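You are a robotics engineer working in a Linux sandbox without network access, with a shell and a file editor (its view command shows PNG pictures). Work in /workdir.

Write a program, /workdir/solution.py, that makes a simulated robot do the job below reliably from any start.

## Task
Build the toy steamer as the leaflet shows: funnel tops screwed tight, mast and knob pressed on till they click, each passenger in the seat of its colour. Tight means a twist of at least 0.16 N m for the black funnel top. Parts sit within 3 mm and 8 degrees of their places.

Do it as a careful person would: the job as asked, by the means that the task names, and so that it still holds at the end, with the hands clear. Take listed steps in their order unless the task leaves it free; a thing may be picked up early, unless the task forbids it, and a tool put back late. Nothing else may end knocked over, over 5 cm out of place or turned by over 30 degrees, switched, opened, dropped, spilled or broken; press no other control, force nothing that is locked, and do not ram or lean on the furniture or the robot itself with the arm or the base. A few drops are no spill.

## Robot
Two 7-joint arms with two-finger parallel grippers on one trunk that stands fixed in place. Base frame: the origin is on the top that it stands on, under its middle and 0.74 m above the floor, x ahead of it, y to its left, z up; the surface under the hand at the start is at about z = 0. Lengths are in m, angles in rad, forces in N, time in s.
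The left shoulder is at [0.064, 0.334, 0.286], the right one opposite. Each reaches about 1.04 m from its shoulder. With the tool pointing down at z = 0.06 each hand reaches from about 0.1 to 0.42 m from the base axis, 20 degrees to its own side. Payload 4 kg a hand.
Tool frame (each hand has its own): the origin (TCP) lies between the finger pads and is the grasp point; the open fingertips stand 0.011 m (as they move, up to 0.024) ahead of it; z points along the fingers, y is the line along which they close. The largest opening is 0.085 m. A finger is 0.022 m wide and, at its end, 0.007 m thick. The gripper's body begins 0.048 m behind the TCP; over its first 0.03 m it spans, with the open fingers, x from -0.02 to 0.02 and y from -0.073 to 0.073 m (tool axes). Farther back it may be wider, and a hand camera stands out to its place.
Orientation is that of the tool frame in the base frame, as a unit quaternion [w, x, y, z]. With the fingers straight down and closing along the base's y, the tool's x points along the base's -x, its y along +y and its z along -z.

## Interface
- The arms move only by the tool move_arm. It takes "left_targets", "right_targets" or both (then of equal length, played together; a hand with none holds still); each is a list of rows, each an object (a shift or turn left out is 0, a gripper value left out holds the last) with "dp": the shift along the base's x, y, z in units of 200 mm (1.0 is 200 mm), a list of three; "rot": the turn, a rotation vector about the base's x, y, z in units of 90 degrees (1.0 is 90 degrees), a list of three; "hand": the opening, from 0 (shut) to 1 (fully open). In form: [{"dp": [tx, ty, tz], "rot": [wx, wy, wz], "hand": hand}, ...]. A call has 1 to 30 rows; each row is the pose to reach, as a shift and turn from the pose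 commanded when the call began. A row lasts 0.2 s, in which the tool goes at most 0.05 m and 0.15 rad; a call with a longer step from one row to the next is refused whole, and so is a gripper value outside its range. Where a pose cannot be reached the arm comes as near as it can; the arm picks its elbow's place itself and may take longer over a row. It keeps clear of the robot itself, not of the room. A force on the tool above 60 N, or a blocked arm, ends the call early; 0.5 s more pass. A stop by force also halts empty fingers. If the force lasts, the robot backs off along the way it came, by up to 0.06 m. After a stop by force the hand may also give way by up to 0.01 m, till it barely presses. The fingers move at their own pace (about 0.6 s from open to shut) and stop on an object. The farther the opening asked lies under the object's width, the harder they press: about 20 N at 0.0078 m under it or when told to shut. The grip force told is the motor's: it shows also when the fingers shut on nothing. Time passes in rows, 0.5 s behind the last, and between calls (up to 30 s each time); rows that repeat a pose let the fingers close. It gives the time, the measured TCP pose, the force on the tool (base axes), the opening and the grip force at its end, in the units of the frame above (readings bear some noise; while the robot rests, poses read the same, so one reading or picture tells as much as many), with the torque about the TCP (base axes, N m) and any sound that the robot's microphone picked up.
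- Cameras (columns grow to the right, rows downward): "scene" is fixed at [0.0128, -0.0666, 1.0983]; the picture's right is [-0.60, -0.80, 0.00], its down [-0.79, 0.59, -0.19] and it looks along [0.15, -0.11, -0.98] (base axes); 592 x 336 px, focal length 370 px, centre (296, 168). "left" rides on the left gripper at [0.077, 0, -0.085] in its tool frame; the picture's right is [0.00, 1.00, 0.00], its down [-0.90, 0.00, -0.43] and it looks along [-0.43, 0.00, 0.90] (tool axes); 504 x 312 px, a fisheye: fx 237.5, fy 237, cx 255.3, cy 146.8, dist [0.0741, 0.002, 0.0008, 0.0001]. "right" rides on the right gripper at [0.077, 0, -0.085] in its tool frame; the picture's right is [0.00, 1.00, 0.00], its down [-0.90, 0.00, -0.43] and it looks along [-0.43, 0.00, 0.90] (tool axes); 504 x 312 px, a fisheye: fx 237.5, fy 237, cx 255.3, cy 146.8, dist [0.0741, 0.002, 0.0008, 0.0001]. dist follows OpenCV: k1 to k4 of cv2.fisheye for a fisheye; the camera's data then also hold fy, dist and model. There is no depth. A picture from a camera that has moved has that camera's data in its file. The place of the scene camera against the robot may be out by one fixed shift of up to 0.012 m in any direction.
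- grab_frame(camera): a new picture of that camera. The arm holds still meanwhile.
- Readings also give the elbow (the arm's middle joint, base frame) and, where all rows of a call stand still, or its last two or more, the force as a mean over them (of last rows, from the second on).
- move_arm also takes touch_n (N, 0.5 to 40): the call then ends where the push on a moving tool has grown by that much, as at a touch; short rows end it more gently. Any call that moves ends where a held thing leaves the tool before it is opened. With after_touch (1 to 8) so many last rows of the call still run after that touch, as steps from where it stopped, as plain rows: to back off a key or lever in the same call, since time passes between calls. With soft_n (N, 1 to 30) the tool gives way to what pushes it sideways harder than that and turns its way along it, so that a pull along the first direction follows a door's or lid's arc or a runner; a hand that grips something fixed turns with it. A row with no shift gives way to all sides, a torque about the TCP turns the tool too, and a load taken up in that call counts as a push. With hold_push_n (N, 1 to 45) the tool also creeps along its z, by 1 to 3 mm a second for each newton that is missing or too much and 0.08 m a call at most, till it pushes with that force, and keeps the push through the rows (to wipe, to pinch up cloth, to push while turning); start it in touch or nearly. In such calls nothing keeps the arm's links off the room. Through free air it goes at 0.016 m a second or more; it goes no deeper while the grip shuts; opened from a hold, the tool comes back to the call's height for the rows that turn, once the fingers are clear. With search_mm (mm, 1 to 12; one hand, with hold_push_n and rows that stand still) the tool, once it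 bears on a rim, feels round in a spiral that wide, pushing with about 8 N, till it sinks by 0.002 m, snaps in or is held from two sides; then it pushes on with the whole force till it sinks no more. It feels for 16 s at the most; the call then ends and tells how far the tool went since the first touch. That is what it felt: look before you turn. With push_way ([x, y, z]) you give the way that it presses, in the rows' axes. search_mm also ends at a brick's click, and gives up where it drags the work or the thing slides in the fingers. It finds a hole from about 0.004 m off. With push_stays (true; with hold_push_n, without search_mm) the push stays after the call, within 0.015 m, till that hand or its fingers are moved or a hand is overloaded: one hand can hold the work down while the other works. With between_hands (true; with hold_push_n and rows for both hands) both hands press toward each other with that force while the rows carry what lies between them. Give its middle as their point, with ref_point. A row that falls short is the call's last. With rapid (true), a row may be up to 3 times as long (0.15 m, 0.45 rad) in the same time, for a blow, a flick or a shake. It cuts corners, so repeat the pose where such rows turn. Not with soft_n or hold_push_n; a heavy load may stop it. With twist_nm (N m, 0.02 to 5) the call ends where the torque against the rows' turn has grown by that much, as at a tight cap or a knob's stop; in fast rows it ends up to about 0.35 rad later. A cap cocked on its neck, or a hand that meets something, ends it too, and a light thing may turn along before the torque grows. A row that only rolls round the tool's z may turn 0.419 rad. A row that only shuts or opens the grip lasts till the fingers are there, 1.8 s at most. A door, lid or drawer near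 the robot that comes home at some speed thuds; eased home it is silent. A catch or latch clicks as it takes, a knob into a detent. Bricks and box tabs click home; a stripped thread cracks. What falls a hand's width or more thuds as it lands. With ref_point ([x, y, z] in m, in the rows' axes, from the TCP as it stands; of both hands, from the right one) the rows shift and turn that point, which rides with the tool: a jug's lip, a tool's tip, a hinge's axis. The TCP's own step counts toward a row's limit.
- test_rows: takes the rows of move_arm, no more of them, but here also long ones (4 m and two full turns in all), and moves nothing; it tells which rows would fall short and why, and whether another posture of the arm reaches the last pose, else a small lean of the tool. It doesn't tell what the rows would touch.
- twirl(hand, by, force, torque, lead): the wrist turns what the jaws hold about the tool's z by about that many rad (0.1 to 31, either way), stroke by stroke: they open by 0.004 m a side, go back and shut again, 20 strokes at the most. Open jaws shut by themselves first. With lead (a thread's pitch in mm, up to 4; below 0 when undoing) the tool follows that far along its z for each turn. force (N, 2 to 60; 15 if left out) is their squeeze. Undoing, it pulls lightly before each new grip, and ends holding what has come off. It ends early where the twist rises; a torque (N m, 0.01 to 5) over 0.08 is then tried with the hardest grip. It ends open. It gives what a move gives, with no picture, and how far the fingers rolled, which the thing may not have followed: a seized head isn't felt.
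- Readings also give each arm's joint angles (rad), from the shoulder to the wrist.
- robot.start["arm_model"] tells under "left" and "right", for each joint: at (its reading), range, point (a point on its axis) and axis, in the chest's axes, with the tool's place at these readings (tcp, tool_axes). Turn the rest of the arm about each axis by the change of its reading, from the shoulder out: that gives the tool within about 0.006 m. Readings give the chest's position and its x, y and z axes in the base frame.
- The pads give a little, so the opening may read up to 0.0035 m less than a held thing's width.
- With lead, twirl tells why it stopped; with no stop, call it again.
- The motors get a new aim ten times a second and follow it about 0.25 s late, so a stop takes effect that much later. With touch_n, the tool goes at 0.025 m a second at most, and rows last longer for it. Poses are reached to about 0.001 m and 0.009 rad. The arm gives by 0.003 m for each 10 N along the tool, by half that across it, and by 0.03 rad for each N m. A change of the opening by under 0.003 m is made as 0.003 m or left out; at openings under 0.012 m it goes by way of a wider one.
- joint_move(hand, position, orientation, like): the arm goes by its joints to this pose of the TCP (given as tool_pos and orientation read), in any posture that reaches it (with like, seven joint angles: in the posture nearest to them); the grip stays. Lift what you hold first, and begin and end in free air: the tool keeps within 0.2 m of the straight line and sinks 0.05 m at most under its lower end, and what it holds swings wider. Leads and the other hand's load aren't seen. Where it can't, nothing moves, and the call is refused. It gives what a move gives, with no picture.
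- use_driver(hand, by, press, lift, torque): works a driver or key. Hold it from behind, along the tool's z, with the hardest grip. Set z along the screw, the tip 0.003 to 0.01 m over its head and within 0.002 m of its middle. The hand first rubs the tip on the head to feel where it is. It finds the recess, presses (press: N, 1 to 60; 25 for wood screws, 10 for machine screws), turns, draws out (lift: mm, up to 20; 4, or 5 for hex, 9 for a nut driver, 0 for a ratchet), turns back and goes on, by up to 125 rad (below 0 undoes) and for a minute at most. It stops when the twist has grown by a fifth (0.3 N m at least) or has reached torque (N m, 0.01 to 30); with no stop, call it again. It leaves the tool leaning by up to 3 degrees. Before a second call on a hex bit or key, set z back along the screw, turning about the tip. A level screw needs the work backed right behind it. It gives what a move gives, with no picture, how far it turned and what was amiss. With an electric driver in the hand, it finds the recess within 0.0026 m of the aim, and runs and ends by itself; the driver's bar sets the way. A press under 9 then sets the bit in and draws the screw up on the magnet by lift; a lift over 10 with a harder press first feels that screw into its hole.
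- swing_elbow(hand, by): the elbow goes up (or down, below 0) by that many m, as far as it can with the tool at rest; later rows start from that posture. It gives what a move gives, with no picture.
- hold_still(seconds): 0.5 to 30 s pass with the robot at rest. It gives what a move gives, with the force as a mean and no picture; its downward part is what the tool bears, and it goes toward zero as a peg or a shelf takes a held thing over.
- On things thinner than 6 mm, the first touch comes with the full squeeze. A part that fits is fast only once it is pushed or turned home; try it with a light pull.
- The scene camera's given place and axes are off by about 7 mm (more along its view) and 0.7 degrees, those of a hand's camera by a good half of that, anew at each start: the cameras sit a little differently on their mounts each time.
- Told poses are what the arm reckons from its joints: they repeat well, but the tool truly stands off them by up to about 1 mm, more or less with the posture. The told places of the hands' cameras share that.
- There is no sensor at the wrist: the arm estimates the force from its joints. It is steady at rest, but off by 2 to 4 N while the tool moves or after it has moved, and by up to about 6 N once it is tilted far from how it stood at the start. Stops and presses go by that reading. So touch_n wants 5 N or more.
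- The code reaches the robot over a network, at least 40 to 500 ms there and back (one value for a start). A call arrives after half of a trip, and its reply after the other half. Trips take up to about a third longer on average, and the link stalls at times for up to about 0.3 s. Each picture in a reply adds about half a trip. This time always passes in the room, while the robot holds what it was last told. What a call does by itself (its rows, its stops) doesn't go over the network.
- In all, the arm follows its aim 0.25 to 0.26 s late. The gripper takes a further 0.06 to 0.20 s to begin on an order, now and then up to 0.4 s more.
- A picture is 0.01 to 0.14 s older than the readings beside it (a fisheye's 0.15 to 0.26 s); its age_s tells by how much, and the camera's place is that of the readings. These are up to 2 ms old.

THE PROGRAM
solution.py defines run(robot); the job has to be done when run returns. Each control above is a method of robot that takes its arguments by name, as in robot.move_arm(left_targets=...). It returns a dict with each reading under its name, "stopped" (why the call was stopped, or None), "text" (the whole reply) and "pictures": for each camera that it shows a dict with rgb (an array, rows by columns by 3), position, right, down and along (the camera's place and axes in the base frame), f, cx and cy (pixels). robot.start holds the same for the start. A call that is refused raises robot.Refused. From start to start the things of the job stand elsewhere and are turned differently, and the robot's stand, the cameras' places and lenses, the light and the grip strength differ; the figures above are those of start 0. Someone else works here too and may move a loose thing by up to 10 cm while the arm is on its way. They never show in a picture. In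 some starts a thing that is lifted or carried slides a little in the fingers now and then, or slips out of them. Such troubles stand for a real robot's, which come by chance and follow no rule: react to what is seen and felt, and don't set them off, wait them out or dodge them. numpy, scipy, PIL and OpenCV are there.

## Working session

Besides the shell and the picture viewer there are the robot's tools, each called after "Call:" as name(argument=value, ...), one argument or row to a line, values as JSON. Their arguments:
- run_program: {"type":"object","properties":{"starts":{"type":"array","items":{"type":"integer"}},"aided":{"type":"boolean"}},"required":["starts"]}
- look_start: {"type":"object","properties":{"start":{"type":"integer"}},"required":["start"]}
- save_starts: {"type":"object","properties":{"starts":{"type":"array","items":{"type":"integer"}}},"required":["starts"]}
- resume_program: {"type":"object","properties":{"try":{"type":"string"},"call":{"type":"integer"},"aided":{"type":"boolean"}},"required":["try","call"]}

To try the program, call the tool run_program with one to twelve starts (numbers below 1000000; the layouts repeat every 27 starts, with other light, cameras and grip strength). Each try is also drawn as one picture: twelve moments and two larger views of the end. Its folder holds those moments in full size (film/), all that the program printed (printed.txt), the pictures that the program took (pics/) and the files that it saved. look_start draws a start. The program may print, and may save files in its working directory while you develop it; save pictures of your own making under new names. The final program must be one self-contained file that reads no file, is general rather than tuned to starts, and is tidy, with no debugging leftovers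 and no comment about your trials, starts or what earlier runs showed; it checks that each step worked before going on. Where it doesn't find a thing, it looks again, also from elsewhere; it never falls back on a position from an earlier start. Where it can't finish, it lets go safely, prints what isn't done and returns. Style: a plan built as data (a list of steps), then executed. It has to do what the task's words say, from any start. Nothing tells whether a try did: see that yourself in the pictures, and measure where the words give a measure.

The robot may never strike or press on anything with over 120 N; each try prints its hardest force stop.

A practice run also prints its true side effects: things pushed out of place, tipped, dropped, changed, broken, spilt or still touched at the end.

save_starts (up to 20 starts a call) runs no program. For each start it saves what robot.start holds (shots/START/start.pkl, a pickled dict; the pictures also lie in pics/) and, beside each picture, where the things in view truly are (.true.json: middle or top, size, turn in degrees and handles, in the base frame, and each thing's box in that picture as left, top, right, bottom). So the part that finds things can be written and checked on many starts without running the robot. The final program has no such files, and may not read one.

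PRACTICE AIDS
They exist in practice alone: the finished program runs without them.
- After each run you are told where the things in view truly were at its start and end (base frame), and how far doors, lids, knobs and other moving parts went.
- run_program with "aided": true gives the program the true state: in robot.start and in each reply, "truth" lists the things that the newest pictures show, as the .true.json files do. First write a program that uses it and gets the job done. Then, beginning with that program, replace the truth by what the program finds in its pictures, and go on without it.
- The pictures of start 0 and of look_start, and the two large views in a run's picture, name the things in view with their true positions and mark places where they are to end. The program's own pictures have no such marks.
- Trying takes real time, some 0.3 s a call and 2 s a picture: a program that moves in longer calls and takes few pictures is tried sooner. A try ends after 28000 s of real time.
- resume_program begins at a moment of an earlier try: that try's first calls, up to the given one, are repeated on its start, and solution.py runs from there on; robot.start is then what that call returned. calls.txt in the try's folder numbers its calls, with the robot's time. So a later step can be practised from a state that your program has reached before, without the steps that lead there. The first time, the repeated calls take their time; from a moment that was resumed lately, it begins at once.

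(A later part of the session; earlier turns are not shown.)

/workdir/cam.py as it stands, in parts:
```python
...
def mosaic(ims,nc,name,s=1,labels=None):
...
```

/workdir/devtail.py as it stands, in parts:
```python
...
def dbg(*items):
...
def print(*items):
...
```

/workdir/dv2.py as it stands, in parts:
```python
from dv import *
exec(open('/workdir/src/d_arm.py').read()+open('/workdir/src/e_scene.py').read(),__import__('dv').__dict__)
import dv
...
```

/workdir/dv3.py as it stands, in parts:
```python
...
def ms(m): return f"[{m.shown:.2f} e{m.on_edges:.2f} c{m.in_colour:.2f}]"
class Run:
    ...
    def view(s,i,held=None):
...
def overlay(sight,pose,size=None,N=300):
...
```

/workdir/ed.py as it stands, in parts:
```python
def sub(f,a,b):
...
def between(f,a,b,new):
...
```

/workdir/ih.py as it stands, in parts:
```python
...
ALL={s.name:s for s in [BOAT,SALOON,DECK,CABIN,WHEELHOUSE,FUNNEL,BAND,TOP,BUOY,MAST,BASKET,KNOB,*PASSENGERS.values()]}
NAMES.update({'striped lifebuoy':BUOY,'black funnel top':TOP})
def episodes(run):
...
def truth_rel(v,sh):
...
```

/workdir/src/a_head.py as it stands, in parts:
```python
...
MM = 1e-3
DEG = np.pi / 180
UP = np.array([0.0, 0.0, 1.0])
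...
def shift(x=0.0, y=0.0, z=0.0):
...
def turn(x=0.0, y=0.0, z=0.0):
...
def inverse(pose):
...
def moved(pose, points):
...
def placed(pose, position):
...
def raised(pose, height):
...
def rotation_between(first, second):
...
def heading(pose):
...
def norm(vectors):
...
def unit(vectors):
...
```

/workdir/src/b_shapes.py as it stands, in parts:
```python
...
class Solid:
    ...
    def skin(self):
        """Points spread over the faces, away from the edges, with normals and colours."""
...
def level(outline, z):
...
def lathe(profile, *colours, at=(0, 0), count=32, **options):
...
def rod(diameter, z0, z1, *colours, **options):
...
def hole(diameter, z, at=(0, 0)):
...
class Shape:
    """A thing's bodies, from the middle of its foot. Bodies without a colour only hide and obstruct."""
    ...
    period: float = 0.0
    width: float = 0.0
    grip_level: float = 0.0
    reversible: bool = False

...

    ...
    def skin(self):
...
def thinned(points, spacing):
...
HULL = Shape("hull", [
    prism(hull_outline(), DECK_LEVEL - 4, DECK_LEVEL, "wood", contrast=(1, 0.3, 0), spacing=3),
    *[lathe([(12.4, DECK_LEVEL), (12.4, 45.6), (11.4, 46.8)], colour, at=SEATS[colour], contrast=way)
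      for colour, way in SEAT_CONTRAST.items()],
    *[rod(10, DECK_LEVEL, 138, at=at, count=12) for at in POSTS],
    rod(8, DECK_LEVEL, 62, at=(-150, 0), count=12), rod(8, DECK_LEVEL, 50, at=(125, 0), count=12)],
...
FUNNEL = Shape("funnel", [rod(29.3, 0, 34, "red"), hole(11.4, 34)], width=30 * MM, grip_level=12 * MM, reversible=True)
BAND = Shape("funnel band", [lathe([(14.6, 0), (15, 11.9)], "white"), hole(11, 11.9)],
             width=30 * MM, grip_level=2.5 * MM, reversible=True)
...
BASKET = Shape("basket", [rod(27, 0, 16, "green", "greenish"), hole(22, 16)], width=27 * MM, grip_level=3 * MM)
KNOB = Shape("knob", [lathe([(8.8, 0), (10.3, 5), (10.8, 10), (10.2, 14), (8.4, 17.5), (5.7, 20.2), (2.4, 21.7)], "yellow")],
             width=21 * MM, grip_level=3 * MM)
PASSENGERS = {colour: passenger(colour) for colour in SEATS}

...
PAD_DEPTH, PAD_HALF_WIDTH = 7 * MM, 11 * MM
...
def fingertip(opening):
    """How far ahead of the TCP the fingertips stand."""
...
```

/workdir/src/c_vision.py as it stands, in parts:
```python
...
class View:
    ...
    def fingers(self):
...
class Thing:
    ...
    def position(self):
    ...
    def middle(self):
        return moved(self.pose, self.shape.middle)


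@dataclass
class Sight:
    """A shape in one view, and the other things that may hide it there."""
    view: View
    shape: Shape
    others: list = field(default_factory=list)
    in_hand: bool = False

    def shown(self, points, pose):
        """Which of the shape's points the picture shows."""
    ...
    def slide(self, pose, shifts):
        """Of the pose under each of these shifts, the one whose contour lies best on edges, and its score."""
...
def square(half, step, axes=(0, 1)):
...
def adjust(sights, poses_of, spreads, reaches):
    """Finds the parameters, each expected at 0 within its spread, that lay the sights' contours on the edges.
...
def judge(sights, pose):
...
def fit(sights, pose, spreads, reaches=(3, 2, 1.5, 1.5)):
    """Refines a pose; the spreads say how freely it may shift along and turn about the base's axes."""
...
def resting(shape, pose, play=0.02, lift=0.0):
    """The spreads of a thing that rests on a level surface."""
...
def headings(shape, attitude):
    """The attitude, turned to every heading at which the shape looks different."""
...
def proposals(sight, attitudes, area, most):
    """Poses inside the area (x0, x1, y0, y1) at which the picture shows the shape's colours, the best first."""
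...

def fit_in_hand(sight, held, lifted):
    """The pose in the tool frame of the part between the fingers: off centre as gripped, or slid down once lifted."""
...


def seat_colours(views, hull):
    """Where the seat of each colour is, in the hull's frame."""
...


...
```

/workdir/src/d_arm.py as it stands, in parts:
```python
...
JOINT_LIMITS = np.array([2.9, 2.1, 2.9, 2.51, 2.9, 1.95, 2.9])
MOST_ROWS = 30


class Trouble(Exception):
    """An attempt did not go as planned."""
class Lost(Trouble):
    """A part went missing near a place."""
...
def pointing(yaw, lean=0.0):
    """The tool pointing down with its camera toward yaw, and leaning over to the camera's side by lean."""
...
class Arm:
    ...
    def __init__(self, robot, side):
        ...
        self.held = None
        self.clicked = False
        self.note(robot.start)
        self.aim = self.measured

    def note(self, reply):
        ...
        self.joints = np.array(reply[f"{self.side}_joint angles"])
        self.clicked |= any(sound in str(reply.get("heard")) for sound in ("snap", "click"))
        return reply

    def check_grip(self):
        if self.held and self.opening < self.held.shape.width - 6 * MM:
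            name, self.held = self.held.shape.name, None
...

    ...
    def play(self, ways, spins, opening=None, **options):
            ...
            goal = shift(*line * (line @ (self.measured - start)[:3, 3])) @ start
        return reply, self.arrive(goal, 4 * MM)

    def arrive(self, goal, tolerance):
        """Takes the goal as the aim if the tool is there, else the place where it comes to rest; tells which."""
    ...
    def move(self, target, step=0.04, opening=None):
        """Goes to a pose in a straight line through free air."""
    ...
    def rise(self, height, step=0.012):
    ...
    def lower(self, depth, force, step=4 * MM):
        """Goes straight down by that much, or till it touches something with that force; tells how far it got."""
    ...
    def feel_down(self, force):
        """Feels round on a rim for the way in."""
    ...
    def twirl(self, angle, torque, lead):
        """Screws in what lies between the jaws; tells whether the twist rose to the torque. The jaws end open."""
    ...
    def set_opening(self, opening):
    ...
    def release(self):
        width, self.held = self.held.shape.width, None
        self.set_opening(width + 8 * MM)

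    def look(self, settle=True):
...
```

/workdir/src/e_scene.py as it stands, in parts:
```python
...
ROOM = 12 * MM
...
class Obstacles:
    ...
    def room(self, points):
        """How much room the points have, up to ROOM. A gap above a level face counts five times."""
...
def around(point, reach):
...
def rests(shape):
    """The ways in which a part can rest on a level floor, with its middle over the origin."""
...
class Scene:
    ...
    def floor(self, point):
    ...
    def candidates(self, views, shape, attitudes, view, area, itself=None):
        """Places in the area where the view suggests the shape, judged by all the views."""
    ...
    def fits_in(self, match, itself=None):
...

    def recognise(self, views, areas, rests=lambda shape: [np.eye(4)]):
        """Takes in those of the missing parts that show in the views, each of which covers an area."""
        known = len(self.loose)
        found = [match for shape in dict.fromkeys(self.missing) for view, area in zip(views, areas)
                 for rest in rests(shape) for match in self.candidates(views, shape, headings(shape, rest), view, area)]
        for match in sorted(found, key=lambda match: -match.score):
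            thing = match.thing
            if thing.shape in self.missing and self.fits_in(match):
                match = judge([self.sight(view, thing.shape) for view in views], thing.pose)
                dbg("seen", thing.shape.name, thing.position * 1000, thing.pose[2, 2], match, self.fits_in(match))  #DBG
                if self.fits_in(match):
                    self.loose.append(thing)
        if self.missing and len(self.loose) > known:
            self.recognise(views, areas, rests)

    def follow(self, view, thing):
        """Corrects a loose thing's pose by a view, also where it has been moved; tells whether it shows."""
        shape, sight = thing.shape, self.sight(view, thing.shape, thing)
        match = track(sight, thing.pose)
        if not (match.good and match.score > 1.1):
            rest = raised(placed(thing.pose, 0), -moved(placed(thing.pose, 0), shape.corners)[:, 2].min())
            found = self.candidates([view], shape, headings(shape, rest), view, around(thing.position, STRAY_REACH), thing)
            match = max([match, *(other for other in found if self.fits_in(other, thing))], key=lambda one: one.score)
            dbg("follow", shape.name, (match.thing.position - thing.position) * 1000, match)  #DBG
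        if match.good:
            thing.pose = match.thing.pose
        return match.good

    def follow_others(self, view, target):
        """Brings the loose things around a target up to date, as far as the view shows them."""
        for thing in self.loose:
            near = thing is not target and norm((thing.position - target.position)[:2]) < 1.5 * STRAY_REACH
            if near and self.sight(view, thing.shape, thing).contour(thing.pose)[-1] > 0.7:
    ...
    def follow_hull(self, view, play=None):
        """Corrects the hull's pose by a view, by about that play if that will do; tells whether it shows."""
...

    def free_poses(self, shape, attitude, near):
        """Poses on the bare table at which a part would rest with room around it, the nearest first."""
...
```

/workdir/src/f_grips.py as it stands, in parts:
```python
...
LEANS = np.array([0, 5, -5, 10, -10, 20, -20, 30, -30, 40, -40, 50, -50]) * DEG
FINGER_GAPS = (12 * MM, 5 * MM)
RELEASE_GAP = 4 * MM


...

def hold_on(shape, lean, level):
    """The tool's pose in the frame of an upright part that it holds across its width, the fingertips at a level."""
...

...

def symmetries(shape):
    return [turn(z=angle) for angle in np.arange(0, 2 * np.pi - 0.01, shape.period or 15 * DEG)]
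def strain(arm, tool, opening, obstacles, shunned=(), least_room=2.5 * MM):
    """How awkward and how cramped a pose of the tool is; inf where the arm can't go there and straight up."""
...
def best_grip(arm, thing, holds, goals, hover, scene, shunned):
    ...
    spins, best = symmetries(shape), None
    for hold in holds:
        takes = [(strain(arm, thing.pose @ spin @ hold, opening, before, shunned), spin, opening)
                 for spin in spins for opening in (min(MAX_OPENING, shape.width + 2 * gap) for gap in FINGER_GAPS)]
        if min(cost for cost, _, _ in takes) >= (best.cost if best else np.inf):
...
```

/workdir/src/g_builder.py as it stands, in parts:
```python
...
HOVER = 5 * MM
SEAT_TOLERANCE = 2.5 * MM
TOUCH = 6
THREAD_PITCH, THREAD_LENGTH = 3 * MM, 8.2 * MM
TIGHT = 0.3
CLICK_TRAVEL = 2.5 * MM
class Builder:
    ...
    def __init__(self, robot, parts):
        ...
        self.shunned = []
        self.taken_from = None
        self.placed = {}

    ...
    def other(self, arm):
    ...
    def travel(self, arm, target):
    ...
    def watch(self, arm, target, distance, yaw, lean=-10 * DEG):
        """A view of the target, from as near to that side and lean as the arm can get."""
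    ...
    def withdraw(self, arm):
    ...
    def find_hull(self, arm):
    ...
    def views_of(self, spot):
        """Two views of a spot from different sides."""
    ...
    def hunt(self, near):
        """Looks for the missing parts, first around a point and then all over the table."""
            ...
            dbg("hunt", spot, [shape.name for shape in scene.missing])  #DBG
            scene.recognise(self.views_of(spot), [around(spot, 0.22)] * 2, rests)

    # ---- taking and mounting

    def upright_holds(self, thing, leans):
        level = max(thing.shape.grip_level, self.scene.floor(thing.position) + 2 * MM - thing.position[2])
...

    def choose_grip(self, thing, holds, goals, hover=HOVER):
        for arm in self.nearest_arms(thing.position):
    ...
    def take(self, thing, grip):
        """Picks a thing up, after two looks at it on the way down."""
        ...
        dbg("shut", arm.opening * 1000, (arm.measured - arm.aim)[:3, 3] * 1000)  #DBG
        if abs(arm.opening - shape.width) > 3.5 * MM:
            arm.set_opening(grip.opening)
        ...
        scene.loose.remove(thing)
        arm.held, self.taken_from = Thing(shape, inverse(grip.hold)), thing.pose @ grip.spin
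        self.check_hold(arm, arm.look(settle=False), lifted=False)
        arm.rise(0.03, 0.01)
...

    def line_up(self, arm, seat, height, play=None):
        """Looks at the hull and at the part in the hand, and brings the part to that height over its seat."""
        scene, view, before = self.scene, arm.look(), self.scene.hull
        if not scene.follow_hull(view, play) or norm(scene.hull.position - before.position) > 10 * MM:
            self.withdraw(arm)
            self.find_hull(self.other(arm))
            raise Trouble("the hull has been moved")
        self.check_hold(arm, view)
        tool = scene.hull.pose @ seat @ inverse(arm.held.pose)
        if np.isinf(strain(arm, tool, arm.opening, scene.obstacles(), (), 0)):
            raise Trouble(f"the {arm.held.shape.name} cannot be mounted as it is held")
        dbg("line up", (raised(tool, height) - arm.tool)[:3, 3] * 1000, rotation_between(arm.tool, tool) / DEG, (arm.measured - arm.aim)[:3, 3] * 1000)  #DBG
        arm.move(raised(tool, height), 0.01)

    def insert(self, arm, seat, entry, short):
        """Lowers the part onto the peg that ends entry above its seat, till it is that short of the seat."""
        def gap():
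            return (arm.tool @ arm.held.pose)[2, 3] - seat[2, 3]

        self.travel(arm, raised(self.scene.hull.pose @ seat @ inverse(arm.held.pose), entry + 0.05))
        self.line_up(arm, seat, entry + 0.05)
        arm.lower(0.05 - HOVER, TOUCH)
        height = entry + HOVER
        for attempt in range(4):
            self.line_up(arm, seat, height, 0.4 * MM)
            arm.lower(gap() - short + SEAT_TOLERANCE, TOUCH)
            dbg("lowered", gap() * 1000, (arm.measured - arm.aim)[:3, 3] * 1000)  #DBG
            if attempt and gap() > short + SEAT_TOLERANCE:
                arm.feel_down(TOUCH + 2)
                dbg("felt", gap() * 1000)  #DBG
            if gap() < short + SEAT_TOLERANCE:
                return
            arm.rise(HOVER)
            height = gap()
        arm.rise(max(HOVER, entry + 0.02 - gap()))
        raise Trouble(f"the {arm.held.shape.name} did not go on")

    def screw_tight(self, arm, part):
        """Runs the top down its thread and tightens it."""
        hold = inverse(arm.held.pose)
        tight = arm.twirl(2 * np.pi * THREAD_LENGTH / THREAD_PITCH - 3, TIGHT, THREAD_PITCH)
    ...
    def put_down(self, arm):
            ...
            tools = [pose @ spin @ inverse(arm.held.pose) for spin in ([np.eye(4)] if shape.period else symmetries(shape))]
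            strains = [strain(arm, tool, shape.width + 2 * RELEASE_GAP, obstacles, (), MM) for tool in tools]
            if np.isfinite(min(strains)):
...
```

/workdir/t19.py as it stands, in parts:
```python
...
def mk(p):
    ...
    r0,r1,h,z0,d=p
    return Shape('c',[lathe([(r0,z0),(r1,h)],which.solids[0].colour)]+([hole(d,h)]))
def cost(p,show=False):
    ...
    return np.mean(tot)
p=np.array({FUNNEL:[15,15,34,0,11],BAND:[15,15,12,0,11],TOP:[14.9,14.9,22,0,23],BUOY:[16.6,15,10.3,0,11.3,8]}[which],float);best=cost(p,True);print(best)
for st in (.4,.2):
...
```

```bash
cd /workdir && sed -i "s/NAMES.update({/NAMES.update({'wooden mast':MAST,'yellow knob':KNOB,/" ih.py && cat > t21.py <<'E'
exec(open('ih.py').read())
def free(sight,pose,sl=True):
    axes=turn(z=heading(sight.view.tool))[:3,:3]
    p0=pose
    if sl: pose,_=sight.slide(pose,np.outer(np.arange(-12,13),MM*UP))
    ch=adjust([sight],lambda v:[shift(*axes@v)@pose],[6*MM,.4*MM,6*MM],(3,2,1.5,1.5,1.5))
    m=judge([sight],shift(*axes@ch)@pose);return axes.T@(m.thing.pose-p0)[:3,3]*1000,m
rows={}
for run in sys.argv[1:]:
    R,eps=episodes(run)
    for sh,lean,ids in eps:
        held=Thing(sh,inverse(hold_on(sh,lean*DEG,sh.grip_level)))
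        v=R.view(ids[0])
        def sight(v):
            h=[x for x in v.truth if 'hull' in x['name']]
            return Sight(v,sh,[Thing(HULL,shift(*h[0]['centre'][:2])@turn(z=h[0]['yaw']*DEG))] if h else [],True)
        held.pose=fit_in_hand(sight(v),held,False);t0=truth_rel(v,sh);d0,m0=free(sight(v),v.tool@held.pose,False)
        for i in ids[1:3]:
            v=R.view(i);d,m=free(sight(v),v.tool@held.pose);t=truth_rel(v,sh)
            tr=(held.pose[:3,:3].T@(t[0]-t0[0])) if t and t0 else np.full(3,np.nan)
            rows.setdefault(sh.name.split()[-1],[]).append([d0[0],d[0],d[0]-d0[0]])
            if norm(d-d0)>2.5 and norm(d)>2.5 or norm(tr)>2.2: print(run,i,sh.name,lean,d,d-d0,ms(m),'truth',tr,t and t[1])
for k,r in rows.items(): r=np.array(r);print(k,len(r),'med',np.median(r,0),'mad',np.median(abs(r-np.median(r,0)),0)*1.5,'90%',np.percentile(abs(r),90,axis=0))
E
python t21.py 016_start1 016_start25 017_start25 017_start1 017_start3 017_start8 017_start14 017_start20 017_start11 2>&1 | cut -c1-170
```

```text
016_start1 343 funnel band -0.0 [ 0.44 -0.15 -5.06] [ 0.83 -0.14 -4.48] [0.65 e0.75 c1.00] truth [-0.15 -0.71 -5.06] 2
016_start1 347 funnel band -0.0 [ 0.34 -0.14 -5.25] [ 0.73 -0.13 -4.67] [0.65 e0.72 c0.96] truth [ 0.69 -0.56 -5.56] 2
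016_start25 487 funnel top -0.0 [ 0.55 -0.01  4.51] [0.29 0.02 4.2 ] [0.71 e0.79 c1.00] truth [nan nan nan] 1
016_start25 491 funnel top -0.0 [ 0.64 -0.01  4.62] [0.38 0.02 4.3 ] [0.71 e0.78 c1.00] truth [nan nan nan] 1
017_start25 304 funnel band 5.0 [ 3.86 -0.21 -0.58] [ 4.99 -0.43  0.51] [0.62 e0.72 c1.00] truth [-0.59 -0.96  0.69] 0
017_start25 308 funnel band 5.0 [ 4.1  -0.07 -0.1 ] [ 5.23 -0.28  0.99] [0.62 e0.67 c1.00] truth [-0.91 -0.45  0.72] 0
017_start1 425 lifebuoy 20.0 [-3.44  0.01 -3.57] [-4.54 -0.04 -4.51] [0.60 e0.71 c0.79] truth [nan nan nan] 1
017_start1 482 basket -0.0 [-2.31  0.03 -2.22] [-4.27 -0.06 -4.56] [0.73 e0.63 c0.93] truth [0.86 0.31 0.19] 0
017_start1 486 basket -0.0 [-2.5  -0.04 -2.46] [-4.46 -0.13 -4.8 ] [0.73 e0.62 c0.94] truth [ 0.76  0.24 -0.32] 0
017_start1 649 green passenger 10.0 [1.12 0.05 0.77] [ 0.15 -0.04  0.04] [0.63 e0.71 c0.61] truth [-1.36  1.66 -1.03] 0
017_start3 114 lifeboat -0.0 [ 0.32 -0.07 -1.  ] [-0.13 -0.05 -1.78] [0.53 e0.96 c0.90] truth [-0.41  0.81 -2.09] 0
017_start3 579 purple passenger 5.0 [-0.36 -0.01 -2.37] [-0.4   0.01 -2.41] [0.68 e0.73 c0.79] truth [ 1.   -0.77 -2.32] 0
017_start3 583 purple passenger 5.0 [-0.76  0.   -2.69] [-0.8   0.02 -2.73] [0.66 e0.68 c0.78] truth [ 0.68 -1.26 -1.99] 0
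017_start8 313 funnel band 5.0 [ 3.16  0.06 -0.65] [ 3.39  0.09 -0.4 ] [0.64 e0.79 c1.00] truth [ 3.2  -0.18  0.32] 1
017_start8 585 purple passenger 10.0 [-1.23  0.03 -0.96] [-0.04  0.02  0.06] [0.66 e0.66 c0.90] truth [ 0.22  2.19 -0.42] 0
017_start11 316 funnel band 5.0 [0.35 0.02 3.56] [0.84 0.03 4.12] [0.62 e0.78 c0.96] truth [1.22 1.01 3.72] 1
lifeboat 36 med [0.39 0.57 0.18] mad [0.19 0.4  0.25] 90% [0.52 1.11 0.59]
saloon 18 med [-0.14 -0.16 -0.02] mad [0.09 0.15 0.04] 90% [0.21 0.28 0.07]
deck 18 med [-0.07 -0.19 -0.1 ] mad [0.14 0.28 0.1 ] 90% [0.46 0.68 0.2 ]
cabin 18 med [0.22 0.41 0.19] mad [0.46 0.3  0.26] 90% [0.56 0.71 0.41]
wheelhouse 18 med [ 0.26  0.18 -0.07] mad [0.25 0.33 0.11] 90% [0.7  0.69 0.25]
funnel 36 med [-0.51 -0.66 -0.15] mad [0.58 0.53 0.24] 90% [1.49 1.78 0.46]
band 35 med [-0.39  0.06  0.29] mad [0.34 0.56 0.37] 90% [0.81 0.8  0.9 ]
top 29 med [-0.25 -0.4  -0.16] mad [0.4  0.29 0.32] 90% [0.64 0.63 0.51]
lifebuoy 14 med [ 0.63  0.09 -0.29] mad [0.89 1.02 0.29] 90% [1.19 2.04 1.48]
mast 12 med [-0.85 -0.81 -0.07] mad [0.09 0.43 0.25] 90% [1.09 1.23 0.36]
basket 12 med [ 2.8   2.68 -0.13] mad [0.32 0.39 0.37] 90% [3.49 2.94 4.44]
knob 12 med [ 0.21 -0.78 -0.63] mad [0.92 0.33 0.5 ] 90% [1.21 1.02 1.89]
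passenger 48 med [-0.41 -0.46 -0.21] mad [0.51 0.71 0.54] 90% [0.97 1.22 0.89]
```

```bash
cd /workdir && sed -n '/===== funnel band/,/===== funnel top/p' runs/017_start25/dbg.txt | grep "gripped\|in hand\|lowered\|felt" | cut -c1-110 | head -8; sed -i "s/TOP:\[14.9,14.9,22,0,23\],/TOP:[14.9,14.9,22,0,23],BASKET:[13.5,13.5,16,0,22],/; s/which.solids\[0\].colour)\]/which.solids[0].colour,which.solids[0].top)]/" t19.py && python t19.py basket 017_start25 017_start1 017_start3 017_start8 017_start14 017_start20; cat > t20.py <<'E'
exec(open('ih.py').read())
ims=[];labs=[]
for run,sh0 in (('017_start1',BASKET),('017_start25',KNOB)):
  R,eps=episodes(run)
  for sh,lean,ids in eps:
    if sh is not sh0: continue
    held=Thing(sh,inverse(hold_on(sh,lean*DEG,sh.grip_level)))
    j=max(k for k in R.frames if k<ids[0]);v0=R.view(ids[0]);held.pose=fit_in_hand(Sight(v0,sh,[],True),held,False)
    ims.append(overlay(Sight(R.view(j),sh),v0.tool@held.pose));labs.append(j)
    for i in ids[:3]:
        v=R.view(i);ims.append(overlay(Sight(v,sh,[],True),v.tool@held.pose));labs.append(i)
mosaic(ims,4,'/workdir/v/a.png',1,labels=labs)
E
python t20.py
```

```text
 300 gripped [-0.39  0.24 -0.  ] [0.64 e0.26 c0.70]
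 304 in hand [ 0.01 -0.26 -4.73] [0.65 e0.63 c1.00]
 308 in hand [ 0.   -0.1   0.23] [0.65 e0.65 c1.00]
 310 lowered 21.57 [-0.19 -0.13 -0.  ]
 313 in hand [ 0.03 -0.02 -0.18] [0.65 e0.53 c1.00]
 315 lowered 20.73 [ 0.7   0.35 -0.  ]
 316 felt -5.38
 334 gripped [-1.67 -0.26  0.  ] [0.64 e0.94 c0.91]
hand [0.64 1.33] [0.06 2.12] tray [0.81 3.51] 18
0.9860755828810716
basket [13.3 13.9 15.6  1.2 23. ] 0.26189722241484265
hand [0.87 0.13] [0.05 0.3 ] tray [0.98 0.17] 18
```

View /workdir/v/a.png

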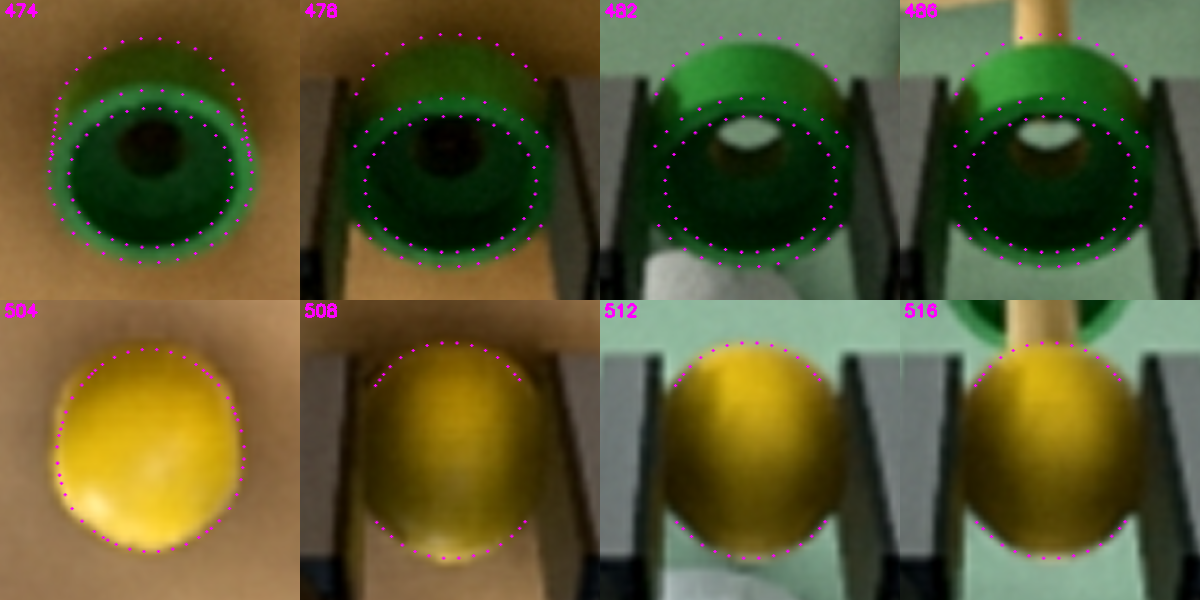

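```bash
cd /workdir && sed -n '/===== funnel band/,/===== funnel top/p' runs/017_start25/dbg.txt | grep "grip\|look\|shut\|follow" | cut -c1-110 | head -16; cat > t20.py <<'E'
exec(open('ih.py').read())
R=Run('017_start25');ims=[];labs=[]
for i in [i for i in R.frames if 288<i<=300 or 322<i<=334]:
    v=R.view(i);c=[x for x in v.truth if 'band' in x['name']];print(i,[x['centre'] for x in c])
    x=min(c,key=lambda x:norm(np.array(x['centre'])-v.tool[:3,3]))
    ims.append(overlay(Sight(v,BAND),shift(*x['centre'][:2],.005)));labs.append(i)
mosaic(ims,3,'/workdir/v/a.png',1,labels=labs)
E
python t20.py
```

```text
 286 grip right [ 305.93 -423.07   32.57] yaw -60.00 lean 5.00 open 54.00 cost 0.10
 286 grip right [ 301.31 -160.45  139.57] yaw 29.95 lean 5.00 open 54.00 cost 0.10
 292 look funnel band [-0.56 -0.66  0.  ] [1.00 e0.96 c0.98]
 296 look funnel band [-0.33 -0.3   0.  ] [1.00 e0.96 c0.92]
 299 shut 27.90 [0.02 0.29 0.13]
 300 gripped [-0.39  0.24 -0.  ] [0.64 e0.26 c0.70]
 320 grip right [ 377.93 -422.69   31.7 ] yaw -60.00 lean -0.00 open 54.00 cost 0.03
 320 grip right [ 300.36 -101.54  138.7 ] yaw 44.95 lean -0.00 open 54.00 cost 0.03
 326 look funnel band [0.67 0.13 0.  ] [1.00 e0.95 c1.00]
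 330 look funnel band [-0.4   0.14  0.  ] [1.00 e0.97 c0.93]
 333 shut 27.90 [ 0.32  0.02 -0.59]
 334 gripped [-1.67 -0.26  0.  ] [0.64 e0.94 c0.91]
292 [[0.378, -0.423, 0.011], [0.304, -0.423, 0.011]]
296 [[0.378, -0.423, 0.011], [0.304, -0.423, 0.011]]
300 [[0.378, -0.423, 0.011], [0.306, -0.426, 0.011]]
326 [[0.378, -0.423, 0.011], [0.3, -0.162, 0.118]]
330 [[0.378, -0.423, 0.011], [0.3, -0.162, 0.118]]
334 [[0.377, -0.422, 0.011], [0.3, -0.162, 0.118]]
```

View /workdir/v/a.png

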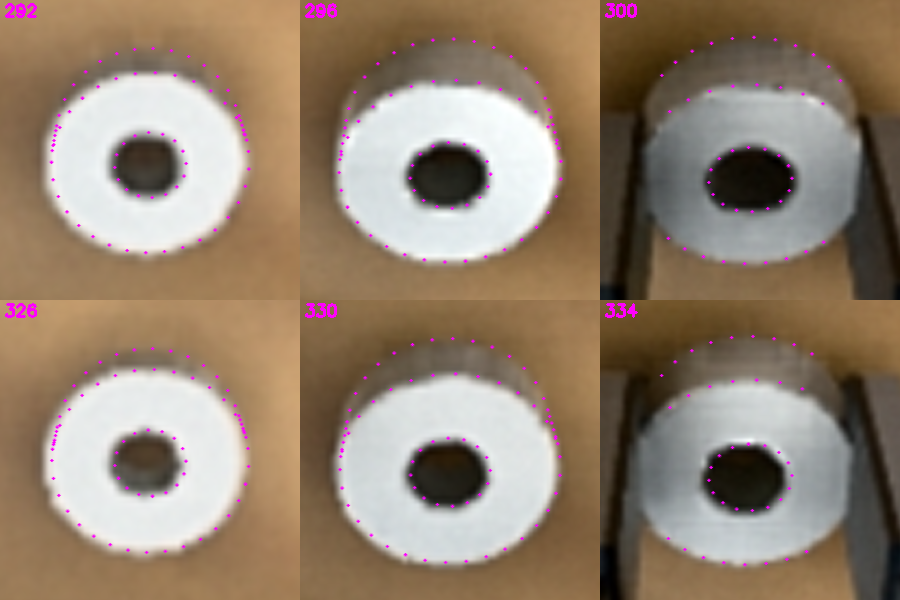

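```bash
cd /workdir && cat > e1.py <<'E'
from ed import *
import re
f='/workdir/src/b_shapes.py';s=open(f).read()
s=re.sub(r'width=\d+ \* MM, ','',s);s=s.replace('    width: float = 0.0\n','')
open(f,'w').write(s)
between('b_shapes.py','BAND = Shape','PASSENGERS =','''BAND = Shape("funnel band", [lathe([(14.6, 0), (15, 11.9)], "white"), hole(11, 11.9)], grip_level=2.5 * MM, reversible=True)
TOP = Shape("funnel top", [rod(28.8, 0, 22, "black"), hole(22.4, 22), hole(11, 0)], grip_level=6 * MM)
BUOY = Shape("lifebuoy", [lathe([(15, 0), (16.5, 2), (17, 5.15), (16.5, 8.3), (15, 10.3)], "striped"), hole(11.3, 10.3)],
             grip_level=2 * MM, reversible=True)
MAST = Shape("mast", [rod(16, 0, 72, "wood"), rod(9, 72, 117, "wood")], grip_level=50 * MM)
BASKET = Shape("basket", [lathe([(12.4, 0), (13.4, 1.5), (13.9, 15.6)], "green", "greenish"), hole(23, 15.6), hole(9, 0)],
               grip_level=3 * MM)
KNOB = Shape("knob", [lathe([(8.8, 0), (10.3, 5), (10.8, 10), (10.2, 14), (8.4, 17.5), (5.7, 20.2), (2.4, 21.7)], "yellow"),
                      hole(9, 0)], grip_level=3 * MM)
''')
sub('c_vision.py','''        return moved(self.pose, self.shape.middle)

''','''        return moved(self.pose, self.shape.middle)

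    @property
    def width(self):
        """How far it spreads along y: for a thing posed in the tool frame, between the fingers."""
        return np.ptp(moved(self.pose, self.shape.corners)[:, 1])

    @property
    def upright(self):
        return self.pose[2, 2] > 0.9999

''')
between('c_vision.py','def fit_in_hand','def seat_colours','''def search_tumbled(sights, area, masked):
    """Finds a thing that lies in the area at any height and slant, from two views; the masked things are not it."""
    first, second = sights
    shape, eye = first.shape, first.view.camera[:3, 3]
    slants = np.arange(0, 91 if shape.reversible else 181, 22.5) * DEG
    ways = [turn(y=slant) for slant in slants] + [turn(x=slant) for slant in slants[1:-1] if shape.period]
    attitudes = [raised(attitude, height) for way in ways for height in (0.03, 0.09)
                 for attitude in headings(shape, way @ shift(*-shape.middle))]
    guesses = []
    for pose in proposals(Sight(first.view, shape, masked), attitudes, area, 400):
        pose, _ = first.slide(pose, square(7.5 * MM, 1.5 * MM))
        pose, score = second.slide(pose, np.outer(np.arange(-50, 51, 2) * MM, unit(moved(pose, shape.middle) - eye)))
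        guesses.append((score + first.slide(pose, square(MM, MM))[1], pose))
    guesses.sort(key=lambda guess: -guess[0])
    return [fit(sights, pose, [0.01] * 3 + [0.3] * 3, (4, 3, 3, 2, 1.5, 1.5)) for _, pose in guesses[:16]]


def fit_in_hand(sight, held, lifted):
    """The pose in the tool frame of the part between the fingers. It may roll as they shut, and slide once lifted."""
    tool = sight.view.tool
    expected, axes = tool @ held.pose, turn(z=heading(tool))[:3, :3]

    def refined(way, spreads):
        pose, _ = sight.slide(expected, np.outer(np.arange(-12, 13) * MM, way))
        change = adjust([sight], lambda values: [shift(*axes @ values) @ pose], np.array(spreads) * MM, (3, 2, 1.5, 1.5))
        return judge([sight], shift(*axes @ change) @ pose)

    match = refined(UP, (0.1, 0.4, 5)) if lifted else refined(axes[:, 0], (2, 0.4, 0.05))
    if lifted and norm(match.thing.position - expected[:3, 3]) > 1.5 * MM:
        match = refined(UP, (4, 0.4, 4))
    dbg("in hand" if lifted else "gripped", axes.T @ (match.thing.pose - expected)[:3, 3] * 1000, match)  #DBG
    return inverse(tool) @ match.thing.pose if match.on_edges > 0.4 else held.pose


''')
# arm
sub('d_arm.py','self.opening < self.held.shape.width - 6 * MM','self.opening < self.held.width - 7 * MM')
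sub('d_arm.py','width, self.held = self.held.shape.width, None\n        self.set_opening(width + 8 * MM)','width, self.held = self.held.width, None\n        self.set_opening(width + 2 * RELEASE_GAP)')
sub('d_arm.py','MOST_ROWS = 30\n','MOST_ROWS = 30\nGIVE = 0.3 * MM\nRELEASE_GAP = 4 * MM\n')
sub('d_arm.py','return reply, self.arrive(goal, 4 * MM)','return reply, self.arrive(goal, 4 * MM + GIVE * options.get("touch_n", 0))')
sub('d_arm.py','        self.clicked = False\n','        self.fastened = False\n')
sub('d_arm.py','self.clicked |=','self.fastened |=')
# scene
between('e_scene.py','    def recognise','    def follow(','''    def recognise(self, views, areas, rests=lambda shape: [np.eye(4)]):
        """Takes in those of the missing parts that rest on the table or a tray in the views; each covers an area."""
        known = len(self.loose)
        self.take_in(views, [match for shape in dict.fromkeys(self.missing) for view, area in zip(views, areas)
                             for rest in rests(shape)
                             for match in self.candidates(views, shape, headings(shape, rest), view, area)])
        if self.missing and len(self.loose) > known:
            self.recognise(views, areas, rests)

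    def recognise_tumbled(self, views, area):
        """Takes in those of the missing parts that lie on other things or lean against them."""
        for shape in dict.fromkeys(self.missing):
            sights = [self.sight(view, shape) for view in views]
            alike = [thing for thing in self.loose + self.mounted if set(thing.shape.skin[2]) & set(shape.skin[2])]
            found = search_tumbled(sights, area, alike + self.fixtures) + search_tumbled(sights[::-1], area, alike + self.fixtures)
            self.take_in(views, [match for match in found if match.score > 1.2 and self.supported(match.thing)])

    def supported(self, thing):
        """Whether a thing touches the table or something else, and does not reach into the table."""
        points = moved(thing.pose, thing.shape.cloud)
        return points[:, 2].min() > -3 * MM and self.obstacles().room(raised_points(points, -3 * MM)) < 3 * MM

    def take_in(self, views, matches):
        for match in sorted(matches, key=lambda match: -match.score):
            thing = match.thing
            if thing.shape in self.missing and self.fits_in(match):
                match = judge([self.sight(view, thing.shape) for view in views], thing.pose)
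                dbg("seen", thing.shape.name, thing.middle * 1000, np.arccos(thing.pose[2, 2].clip(-1, 1)) / DEG, match, self.fits_in(match))  #DBG
                if self.fits_in(match):
                    self.loose.append(thing)

'''.replace('raised_points(points, -3 * MM)','points - 3 * MM * UP'))
between('e_scene.py','    def free_poses',None,'''    def free_spots(self, shape, rest, near):
        """For spots on the bare table with room around them, the nearest first: the poses of a part that rests there so."""
        obstacles, sides = self.obstacles(), [thing.position[1] for thing in [self.hull, *self.trays]]
        along_hull = turn(z=heading(self.hull.pose)) @ rest
        ways = [along_hull] if rest[2, 2] > 0.9 else headings(shape, rest)
        cloud = thinned(np.vstack([moved(raised(way, 3 * MM), shape.cloud) for way in ways]), 4 * MM)
        spots, given = product(np.arange(0.12, 0.48, 0.02), np.arange(min(sides) - 0.08, max(sides) + 0.08, 0.02)), []
        for spot in sorted(map(np.array, spots), key=lambda spot: norm(spot - near[:2])):
            if (all(norm(spot - old) > 0.07 for old in given)
                    and all(obstacles.room(cloud + [*spot, 0] + aside) >= ROOM for aside in square(0.012, 0.012))):
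                given.append(spot)
                yield [shift(*spot) @ way for way in ways]


''')
# grips
sub('f_grips.py','RELEASE_GAP = 4 * MM\n','')
between('f_grips.py','def hold_on','def symmetries','''def pinch(shape, point, yaw, lean):
    """The tool's pose in a part's frame when the pads close on it to both sides of a point."""
    return shift(*point) @ pointing(yaw, lean) @ shift(z=PAD_DEPTH - fingertip(Thing(shape, turn(z=-yaw)).width))


def hold_on(shape, lean, level, yaw=0.0, aside=0.0):
    """A hold on an upright part, with the fingertips at a level."""
    return pinch(shape, (aside, 0, level + PAD_DEPTH * np.cos(lean) + PAD_HALF_WIDTH * abs(np.sin(lean))), yaw, lean)


def closing_ways(shape):
    """The yaws at which the fingers can close on a part: across it, and lengthwise if it is short."""
    return [0.0, np.pi / 2] if shape.period and shape.radius < 35 * MM else [0.0]


def spare_holds(shape, level):
    """Holds that get a part out of a tight spot, though they may not do for mounting it."""
    asides = (0, 0.03, -0.03) if shape.radius > 50 * MM else (0,)
    return [hold_on(shape, lean, height, yaw, aside) for height in (level, max(level, shape.height - 10 * MM))
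            for yaw in closing_ways(shape) for aside in asides for lean in LEANS[[0, 3, 4, 7, 8]]]


def tilting_holds(shape):
    """Slanting holds, by which a part can be given a quarter turn."""
    return [pinch(shape, shape.middle + moved(turn(z=yaw), (aside * MM, 0, up * MM)), yaw, lean * DEG)
            for yaw, lean, aside, up in product(closing_ways(shape), (45, -45, 135, -135), (0, 6, -6), (0, 6, -6))]


''')
sub('f_grips.py','''    for hold in holds:
''','''    for hold in holds:
        width = Thing(shape, inverse(hold)).width
''')
sub('f_grips.py','shape.width + 2 * gap','width + 2 * gap')
sub('f_grips.py','shape.width + 2 * RELEASE_GAP','width + 2 * RELEASE_GAP')
# builder
sub('g_builder.py','        self.taken_from = None\n','')
sub('g_builder.py','''            scene.recognise(self.views_of(spot), [around(spot, 0.22)] * 2, rests)
''','''            views = self.views_of(spot)
            scene.follow_hull(views[0])
            scene.recognise(views, [around(spot, 0.22)] * 2, rests)
            scene.recognise_tumbled(views, around(spot, 0.15))
''')
between('g_builder.py','    def upright_holds','    def choose_grip','''    def grip_level(self, thing):
        return max(thing.shape.grip_level, self.scene.floor(thing.position) + 2 * MM - thing.position[2])

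''')
sub('g_builder.py','''        if abs(arm.opening - shape.width) > 3.5 * MM:''','''        held = Thing(shape, inverse(grip.hold))
        if not -5.5 * MM < arm.opening - held.width < 3 * MM:''')
sub('g_builder.py','''        arm.held, self.taken_from = Thing(shape, inverse(grip.hold)), thing.pose @ grip.spin
''','''        arm.held = held
''')
between('g_builder.py','    def line_up',None,'''    def line_up(self, arm, seat, height, play=None):
        """Looks at the hull and at the part in the hand, and brings the part to that height over its seat.

        Tells how far over the seat the part has to be let go, so that the fingers keep clear.
        """
        scene, view, before = self.scene, arm.look(), self.scene.hull
        if not scene.follow_hull(view, play) or norm(scene.hull.position - before.position) > 10 * MM:
            self.withdraw(arm)
            self.find_hull(self.other(arm))
            raise Trouble("the hull has been moved")
        self.check_hold(arm, view)
        tool, obstacles = scene.hull.pose @ seat @ inverse(arm.held.pose), scene.obstacles()
        dbg("line up", (raised(tool, height) - arm.tool)[:3, 3] * 1000, rotation_between(arm.tool, tool) / DEG, (arm.measured - arm.aim)[:3, 3] * 1000)  #DBG
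        for spare in np.arange(5) * MM:
            if np.isfinite(strain(arm, raised(tool, spare), arm.opening, obstacles, (), 0)):
                arm.move(raised(tool, height), 0.01)
                return spare
        raise Trouble(f"the {arm.held.shape.name} cannot be mounted as it is held")

    def insert(self, arm, seat, entry, short):
        """Lowers the part onto the peg that ends entry above its seat, till it is that short of the seat."""
        def gap():
            return (arm.tool @ arm.held.pose)[2, 3] - seat[2, 3]

        self.travel(arm, raised(self.scene.hull.pose @ seat @ inverse(arm.held.pose), entry + 0.05))
        self.line_up(arm, seat, entry + 0.05)
        arm.lower(0.05 - HOVER, TOUCH)
        height = entry + HOVER
        for attempt in range(4):
            end = max(short, self.line_up(arm, seat, height, 0.4 * MM))
            arm.lower(gap() - end + SEAT_TOLERANCE, TOUCH)
            dbg("lowered", gap() * 1000, (arm.measured - arm.aim)[:3, 3] * 1000)  #DBG
            if attempt and gap() > end + SEAT_TOLERANCE:
                arm.feel_down(TOUCH + 2)
                dbg("felt", gap() * 1000)  #DBG
            if gap() < end + SEAT_TOLERANCE:
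                return
            arm.rise(HOVER)
            height = gap()
        arm.rise(max(HOVER, entry + 0.02 - gap()))
        raise Trouble(f"the {arm.held.shape.name} did not go on")

    def screw_tight(self, arm, part, height):
        """Runs a top that stands so high over its seat down its thread, and tightens it."""
        hold, tight = hold_on(part.shape, 0, part.shape.grip_level), False
        if arm.held and norm(arm.held.pose[:2, 3]) > 1.2 * MM:
            arm.release()
        for angle in (max(2 * np.pi * height / THREAD_PITCH - 3, 2 * np.pi), 2 * np.pi, 2 * np.pi, 2 * np.pi):
            if not arm.held:
                arm.move(placed(arm.tool, moved(raised(part.pose, height), hold[:3, 3])), 0.012)
            before, tight, height = tight, arm.twirl(angle, TIGHT, THREAD_PITCH), 2 * MM
            if before and tight:
                break
        arm.fastened = True

    def press(self, arm, part, height, force):
        """Presses on a part that stands so high over its seat, with fingertips that straddle a post if one runs through it."""
        opening = 14 * MM if part.shape.reversible or part.shape is BASKET else 0
        arm.set_opening(opening)
        arm.move(placed(arm.tool, part.position + (height + part.shape.height + fingertip(opening) + 0.015) * UP), 0.02)
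        arm.lower(0.015 + height + 1.3 * force * GIVE, force, MM)
        arm.fastened |= force >= CLICK_FORCES[-1]

    def standing(self, part, view):
        """How far above its seat a mounted part shows, or None if it does not show there."""
        self.scene.follow_hull(view, 0.4 * MM)
        sight = self.scene.sight(view, part.shape, part)
        pose, _ = sight.slide(part.pose, np.outer(np.arange(-2, 20), MM * UP))
        match = fit([sight], pose, resting(part.shape, pose, 0.1 * MM, 5 * MM))
        dbg("standing", (match.thing.pose - part.pose)[:3, 3] * 1000, match)  #DBG
        return (match.thing.pose - part.pose)[2, 3] if match.good else None

    def mount(self, step):
        """Does one step of the plan and checks it."""
        if step not in self.placed:
            self.put_on(step)
        self.confirm(step)

    def fetch(self, step):
        """Picks up a part for the step, in a hold by which it can be mounted; gives that grip."""
        scene, shape = self.scene, step.part
        if shape in scene.missing:
            self.hunt(scene.hull.position)
        for _ in range(5):
            choices = [thing for thing in scene.loose if thing.shape is shape]
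            if not choices:
                raise Trouble(f"the {shape.name} is nowhere to be seen")
            thing = min(choices, key=lambda thing: norm(thing.position - scene.hull.position))
            holds = [hold_on(shape, lean, self.grip_level(thing)) for lean in (LEANS[:1] if step.finish == "screw" else LEANS)]
            grip = thing.upright and self.choose_grip(thing, holds, [scene.hull.pose @ step.seat], step.travel + HOVER)
            if grip:
                self.take(thing, grip)
                return grip
            neighbours = sorted(scene.loose, key=lambda other: norm(other.middle - thing.middle) - other.shape.radius / 2 * (other is not thing) + (other is not thing))
            if not any(self.rearrange(other) for other in neighbours[:4]):
                break
        raise Trouble(f"there is no way to take the {shape.name} to its place")

    def put_on(self, step):
        scene, grip = self.scene, self.fetch(step)
        arm, seat = grip.arm, inverse(scene.hull.pose) @ grip.goal
        arm.fastened = False
        try:
            self.insert(arm, seat, step.travel, {"screw": THREAD_LENGTH, "click": CLICK_TRAVEL}.get(step.finish, 0))
            if step.finish == "click" and not arm.fastened:
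                arm.lower(10 * MM, CLICK_FORCES[0], MM)
                dbg("pushed", arm.fastened)  #DBG
        except Lost as lost:
            if norm((lost.place - grip.goal[:3, 3])[:2]) > 0.03:
                raise
        part = Thing(step.part, scene.hull.pose @ seat)
        scene.mounted.append(part)
        self.placed[step] = arm, part
        if arm.held and step.finish == "screw":
            self.screw_tight(arm, part, THREAD_LENGTH)
        elif arm.held:
            arm.release()

    def inspect(self, arm, part):
        """How far over its seat a part stands, by a look from above and, if it seems amiss, from two more sides."""
        clear = part.position[2] + part.shape.height + 0.025 + fingertip(arm.opening) + PAD_HALF_WIDTH * abs(arm.tool[2, 0])
        arm.rise(max(MM, clear - arm.tool[2, 3]))
        heights = [self.standing(part, arm.look())]
        for aside in (60, -120):
            if heights[-1] is None or heights[-1] > SEAT_TOLERANCE:
                heights.append(self.standing(part, self.watch(arm, part.middle, 0.27, heading(arm.tool) + aside * DEG)))
        return min((height for height in heights if height is not None), default=None)

    def confirm(self, step):
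        """Makes sure that a part just let go sits on its seat, and is fastened if it should be."""
        scene, (arm, part) = self.scene, self.placed[step]
        for force in (*CLICK_FORCES, None) if step.finish else (2 * TOUCH, None):
            height = self.inspect(arm, part)
            if height is not None and height <= SEAT_TOLERANCE and (arm.fastened or not step.finish):
                return
            if height is None or not force:
                break
            self.go_over(arm, part, height)
            if step.finish == "screw":
                self.screw_tight(arm, part, height)
            else:
                self.press(arm, part, height, force)
        if height is not None and step.finish:
            raise Trouble(f"the {part.shape.name} does not go home")
        scene.mounted.remove(part)
        del self.placed[step]
        if height is not None:
            scene.loose.append(Thing(part.shape, raised(part.pose, height)))
            raise Trouble(f"the {part.shape.name} stands too high")
        self.hunt(part.position)
        if part.shape not in scene.missing or arm.dropped:
            raise Trouble(f"the {part.shape.name} did not stay on")
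        scene.mounted.append(part)

    def rearrange(self, thing):
        """Puts a thing where both arms reach it, and nearer to upright if it is not; tells whether there was a way."""
        shape = thing.shape
        between_arms = np.array([0.42, self.scene.hull.position[1] / 2, 0])
        holds = spare_holds(shape, self.grip_level(thing)) + ([] if thing.upright else tilting_holds(shape))
        ways = rests(shape)[:1] if thing.pose[2, 2] > -0.5 else rests(shape)[-2:-1]
        for rest in ways:
            for goals in islice(self.scene.free_spots(shape, rest, between_arms), 3):
                grip = self.choose_grip(thing, holds, goals)
                if grip:
                    self.take(thing, grip)
                    self.set_down(grip.arm, grip.goal @ grip.hold)
                    return True
        return False

    def recover(self, trouble):
        """Leaves both hands empty and clear of the table, and looks for a part that got lost."""
        for arm in self.arms:
            if arm.held:
                self.withdraw(arm)
                self.put_down(arm)
            self.withdraw(arm)
        if isinstance(trouble, Lost):
            self.hunt(trouble.place)

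    def put_down(self, arm):
        """Puts the part in the hand on the nearest free spot, upright if the hold allows."""
        scene, held, obstacles = self.scene, arm.held, self.scene.obstacles()
        for rest in rests(held.shape):
            for goals in scene.free_spots(held.shape, rest, arm.tool[:3, 3]):
                tools = [goal @ spin @ inverse(held.pose) for goal in goals for spin in symmetries(held.shape)]
                strains = [strain(arm, raised(tool, 8 * MM), held.width + 2 * RELEASE_GAP, obstacles) for tool in tools]
                if np.isfinite(min(strains)):
                    return self.set_down(arm, tools[np.argmin(strains)])
        arm.lower(arm.tool[2, 3], TOUCH, 0.01)
        arm.release()
        raise Lost(f"there was no free spot for the {held.shape.name}", arm.tool[:3, 3])

    def set_down(self, arm, tool):
        self.travel(arm, raised(tool, 0.04))
        arm.lower(0.04 + 6 * MM, TOUCH)
        thing = Thing(arm.held.shape, tool @ arm.held.pose)
        arm.release()
        self.scene.loose.append(thing)
        arm.rise(thing.shape.height + 0.02)


''')
E
echo ok
```

```text
ok
```

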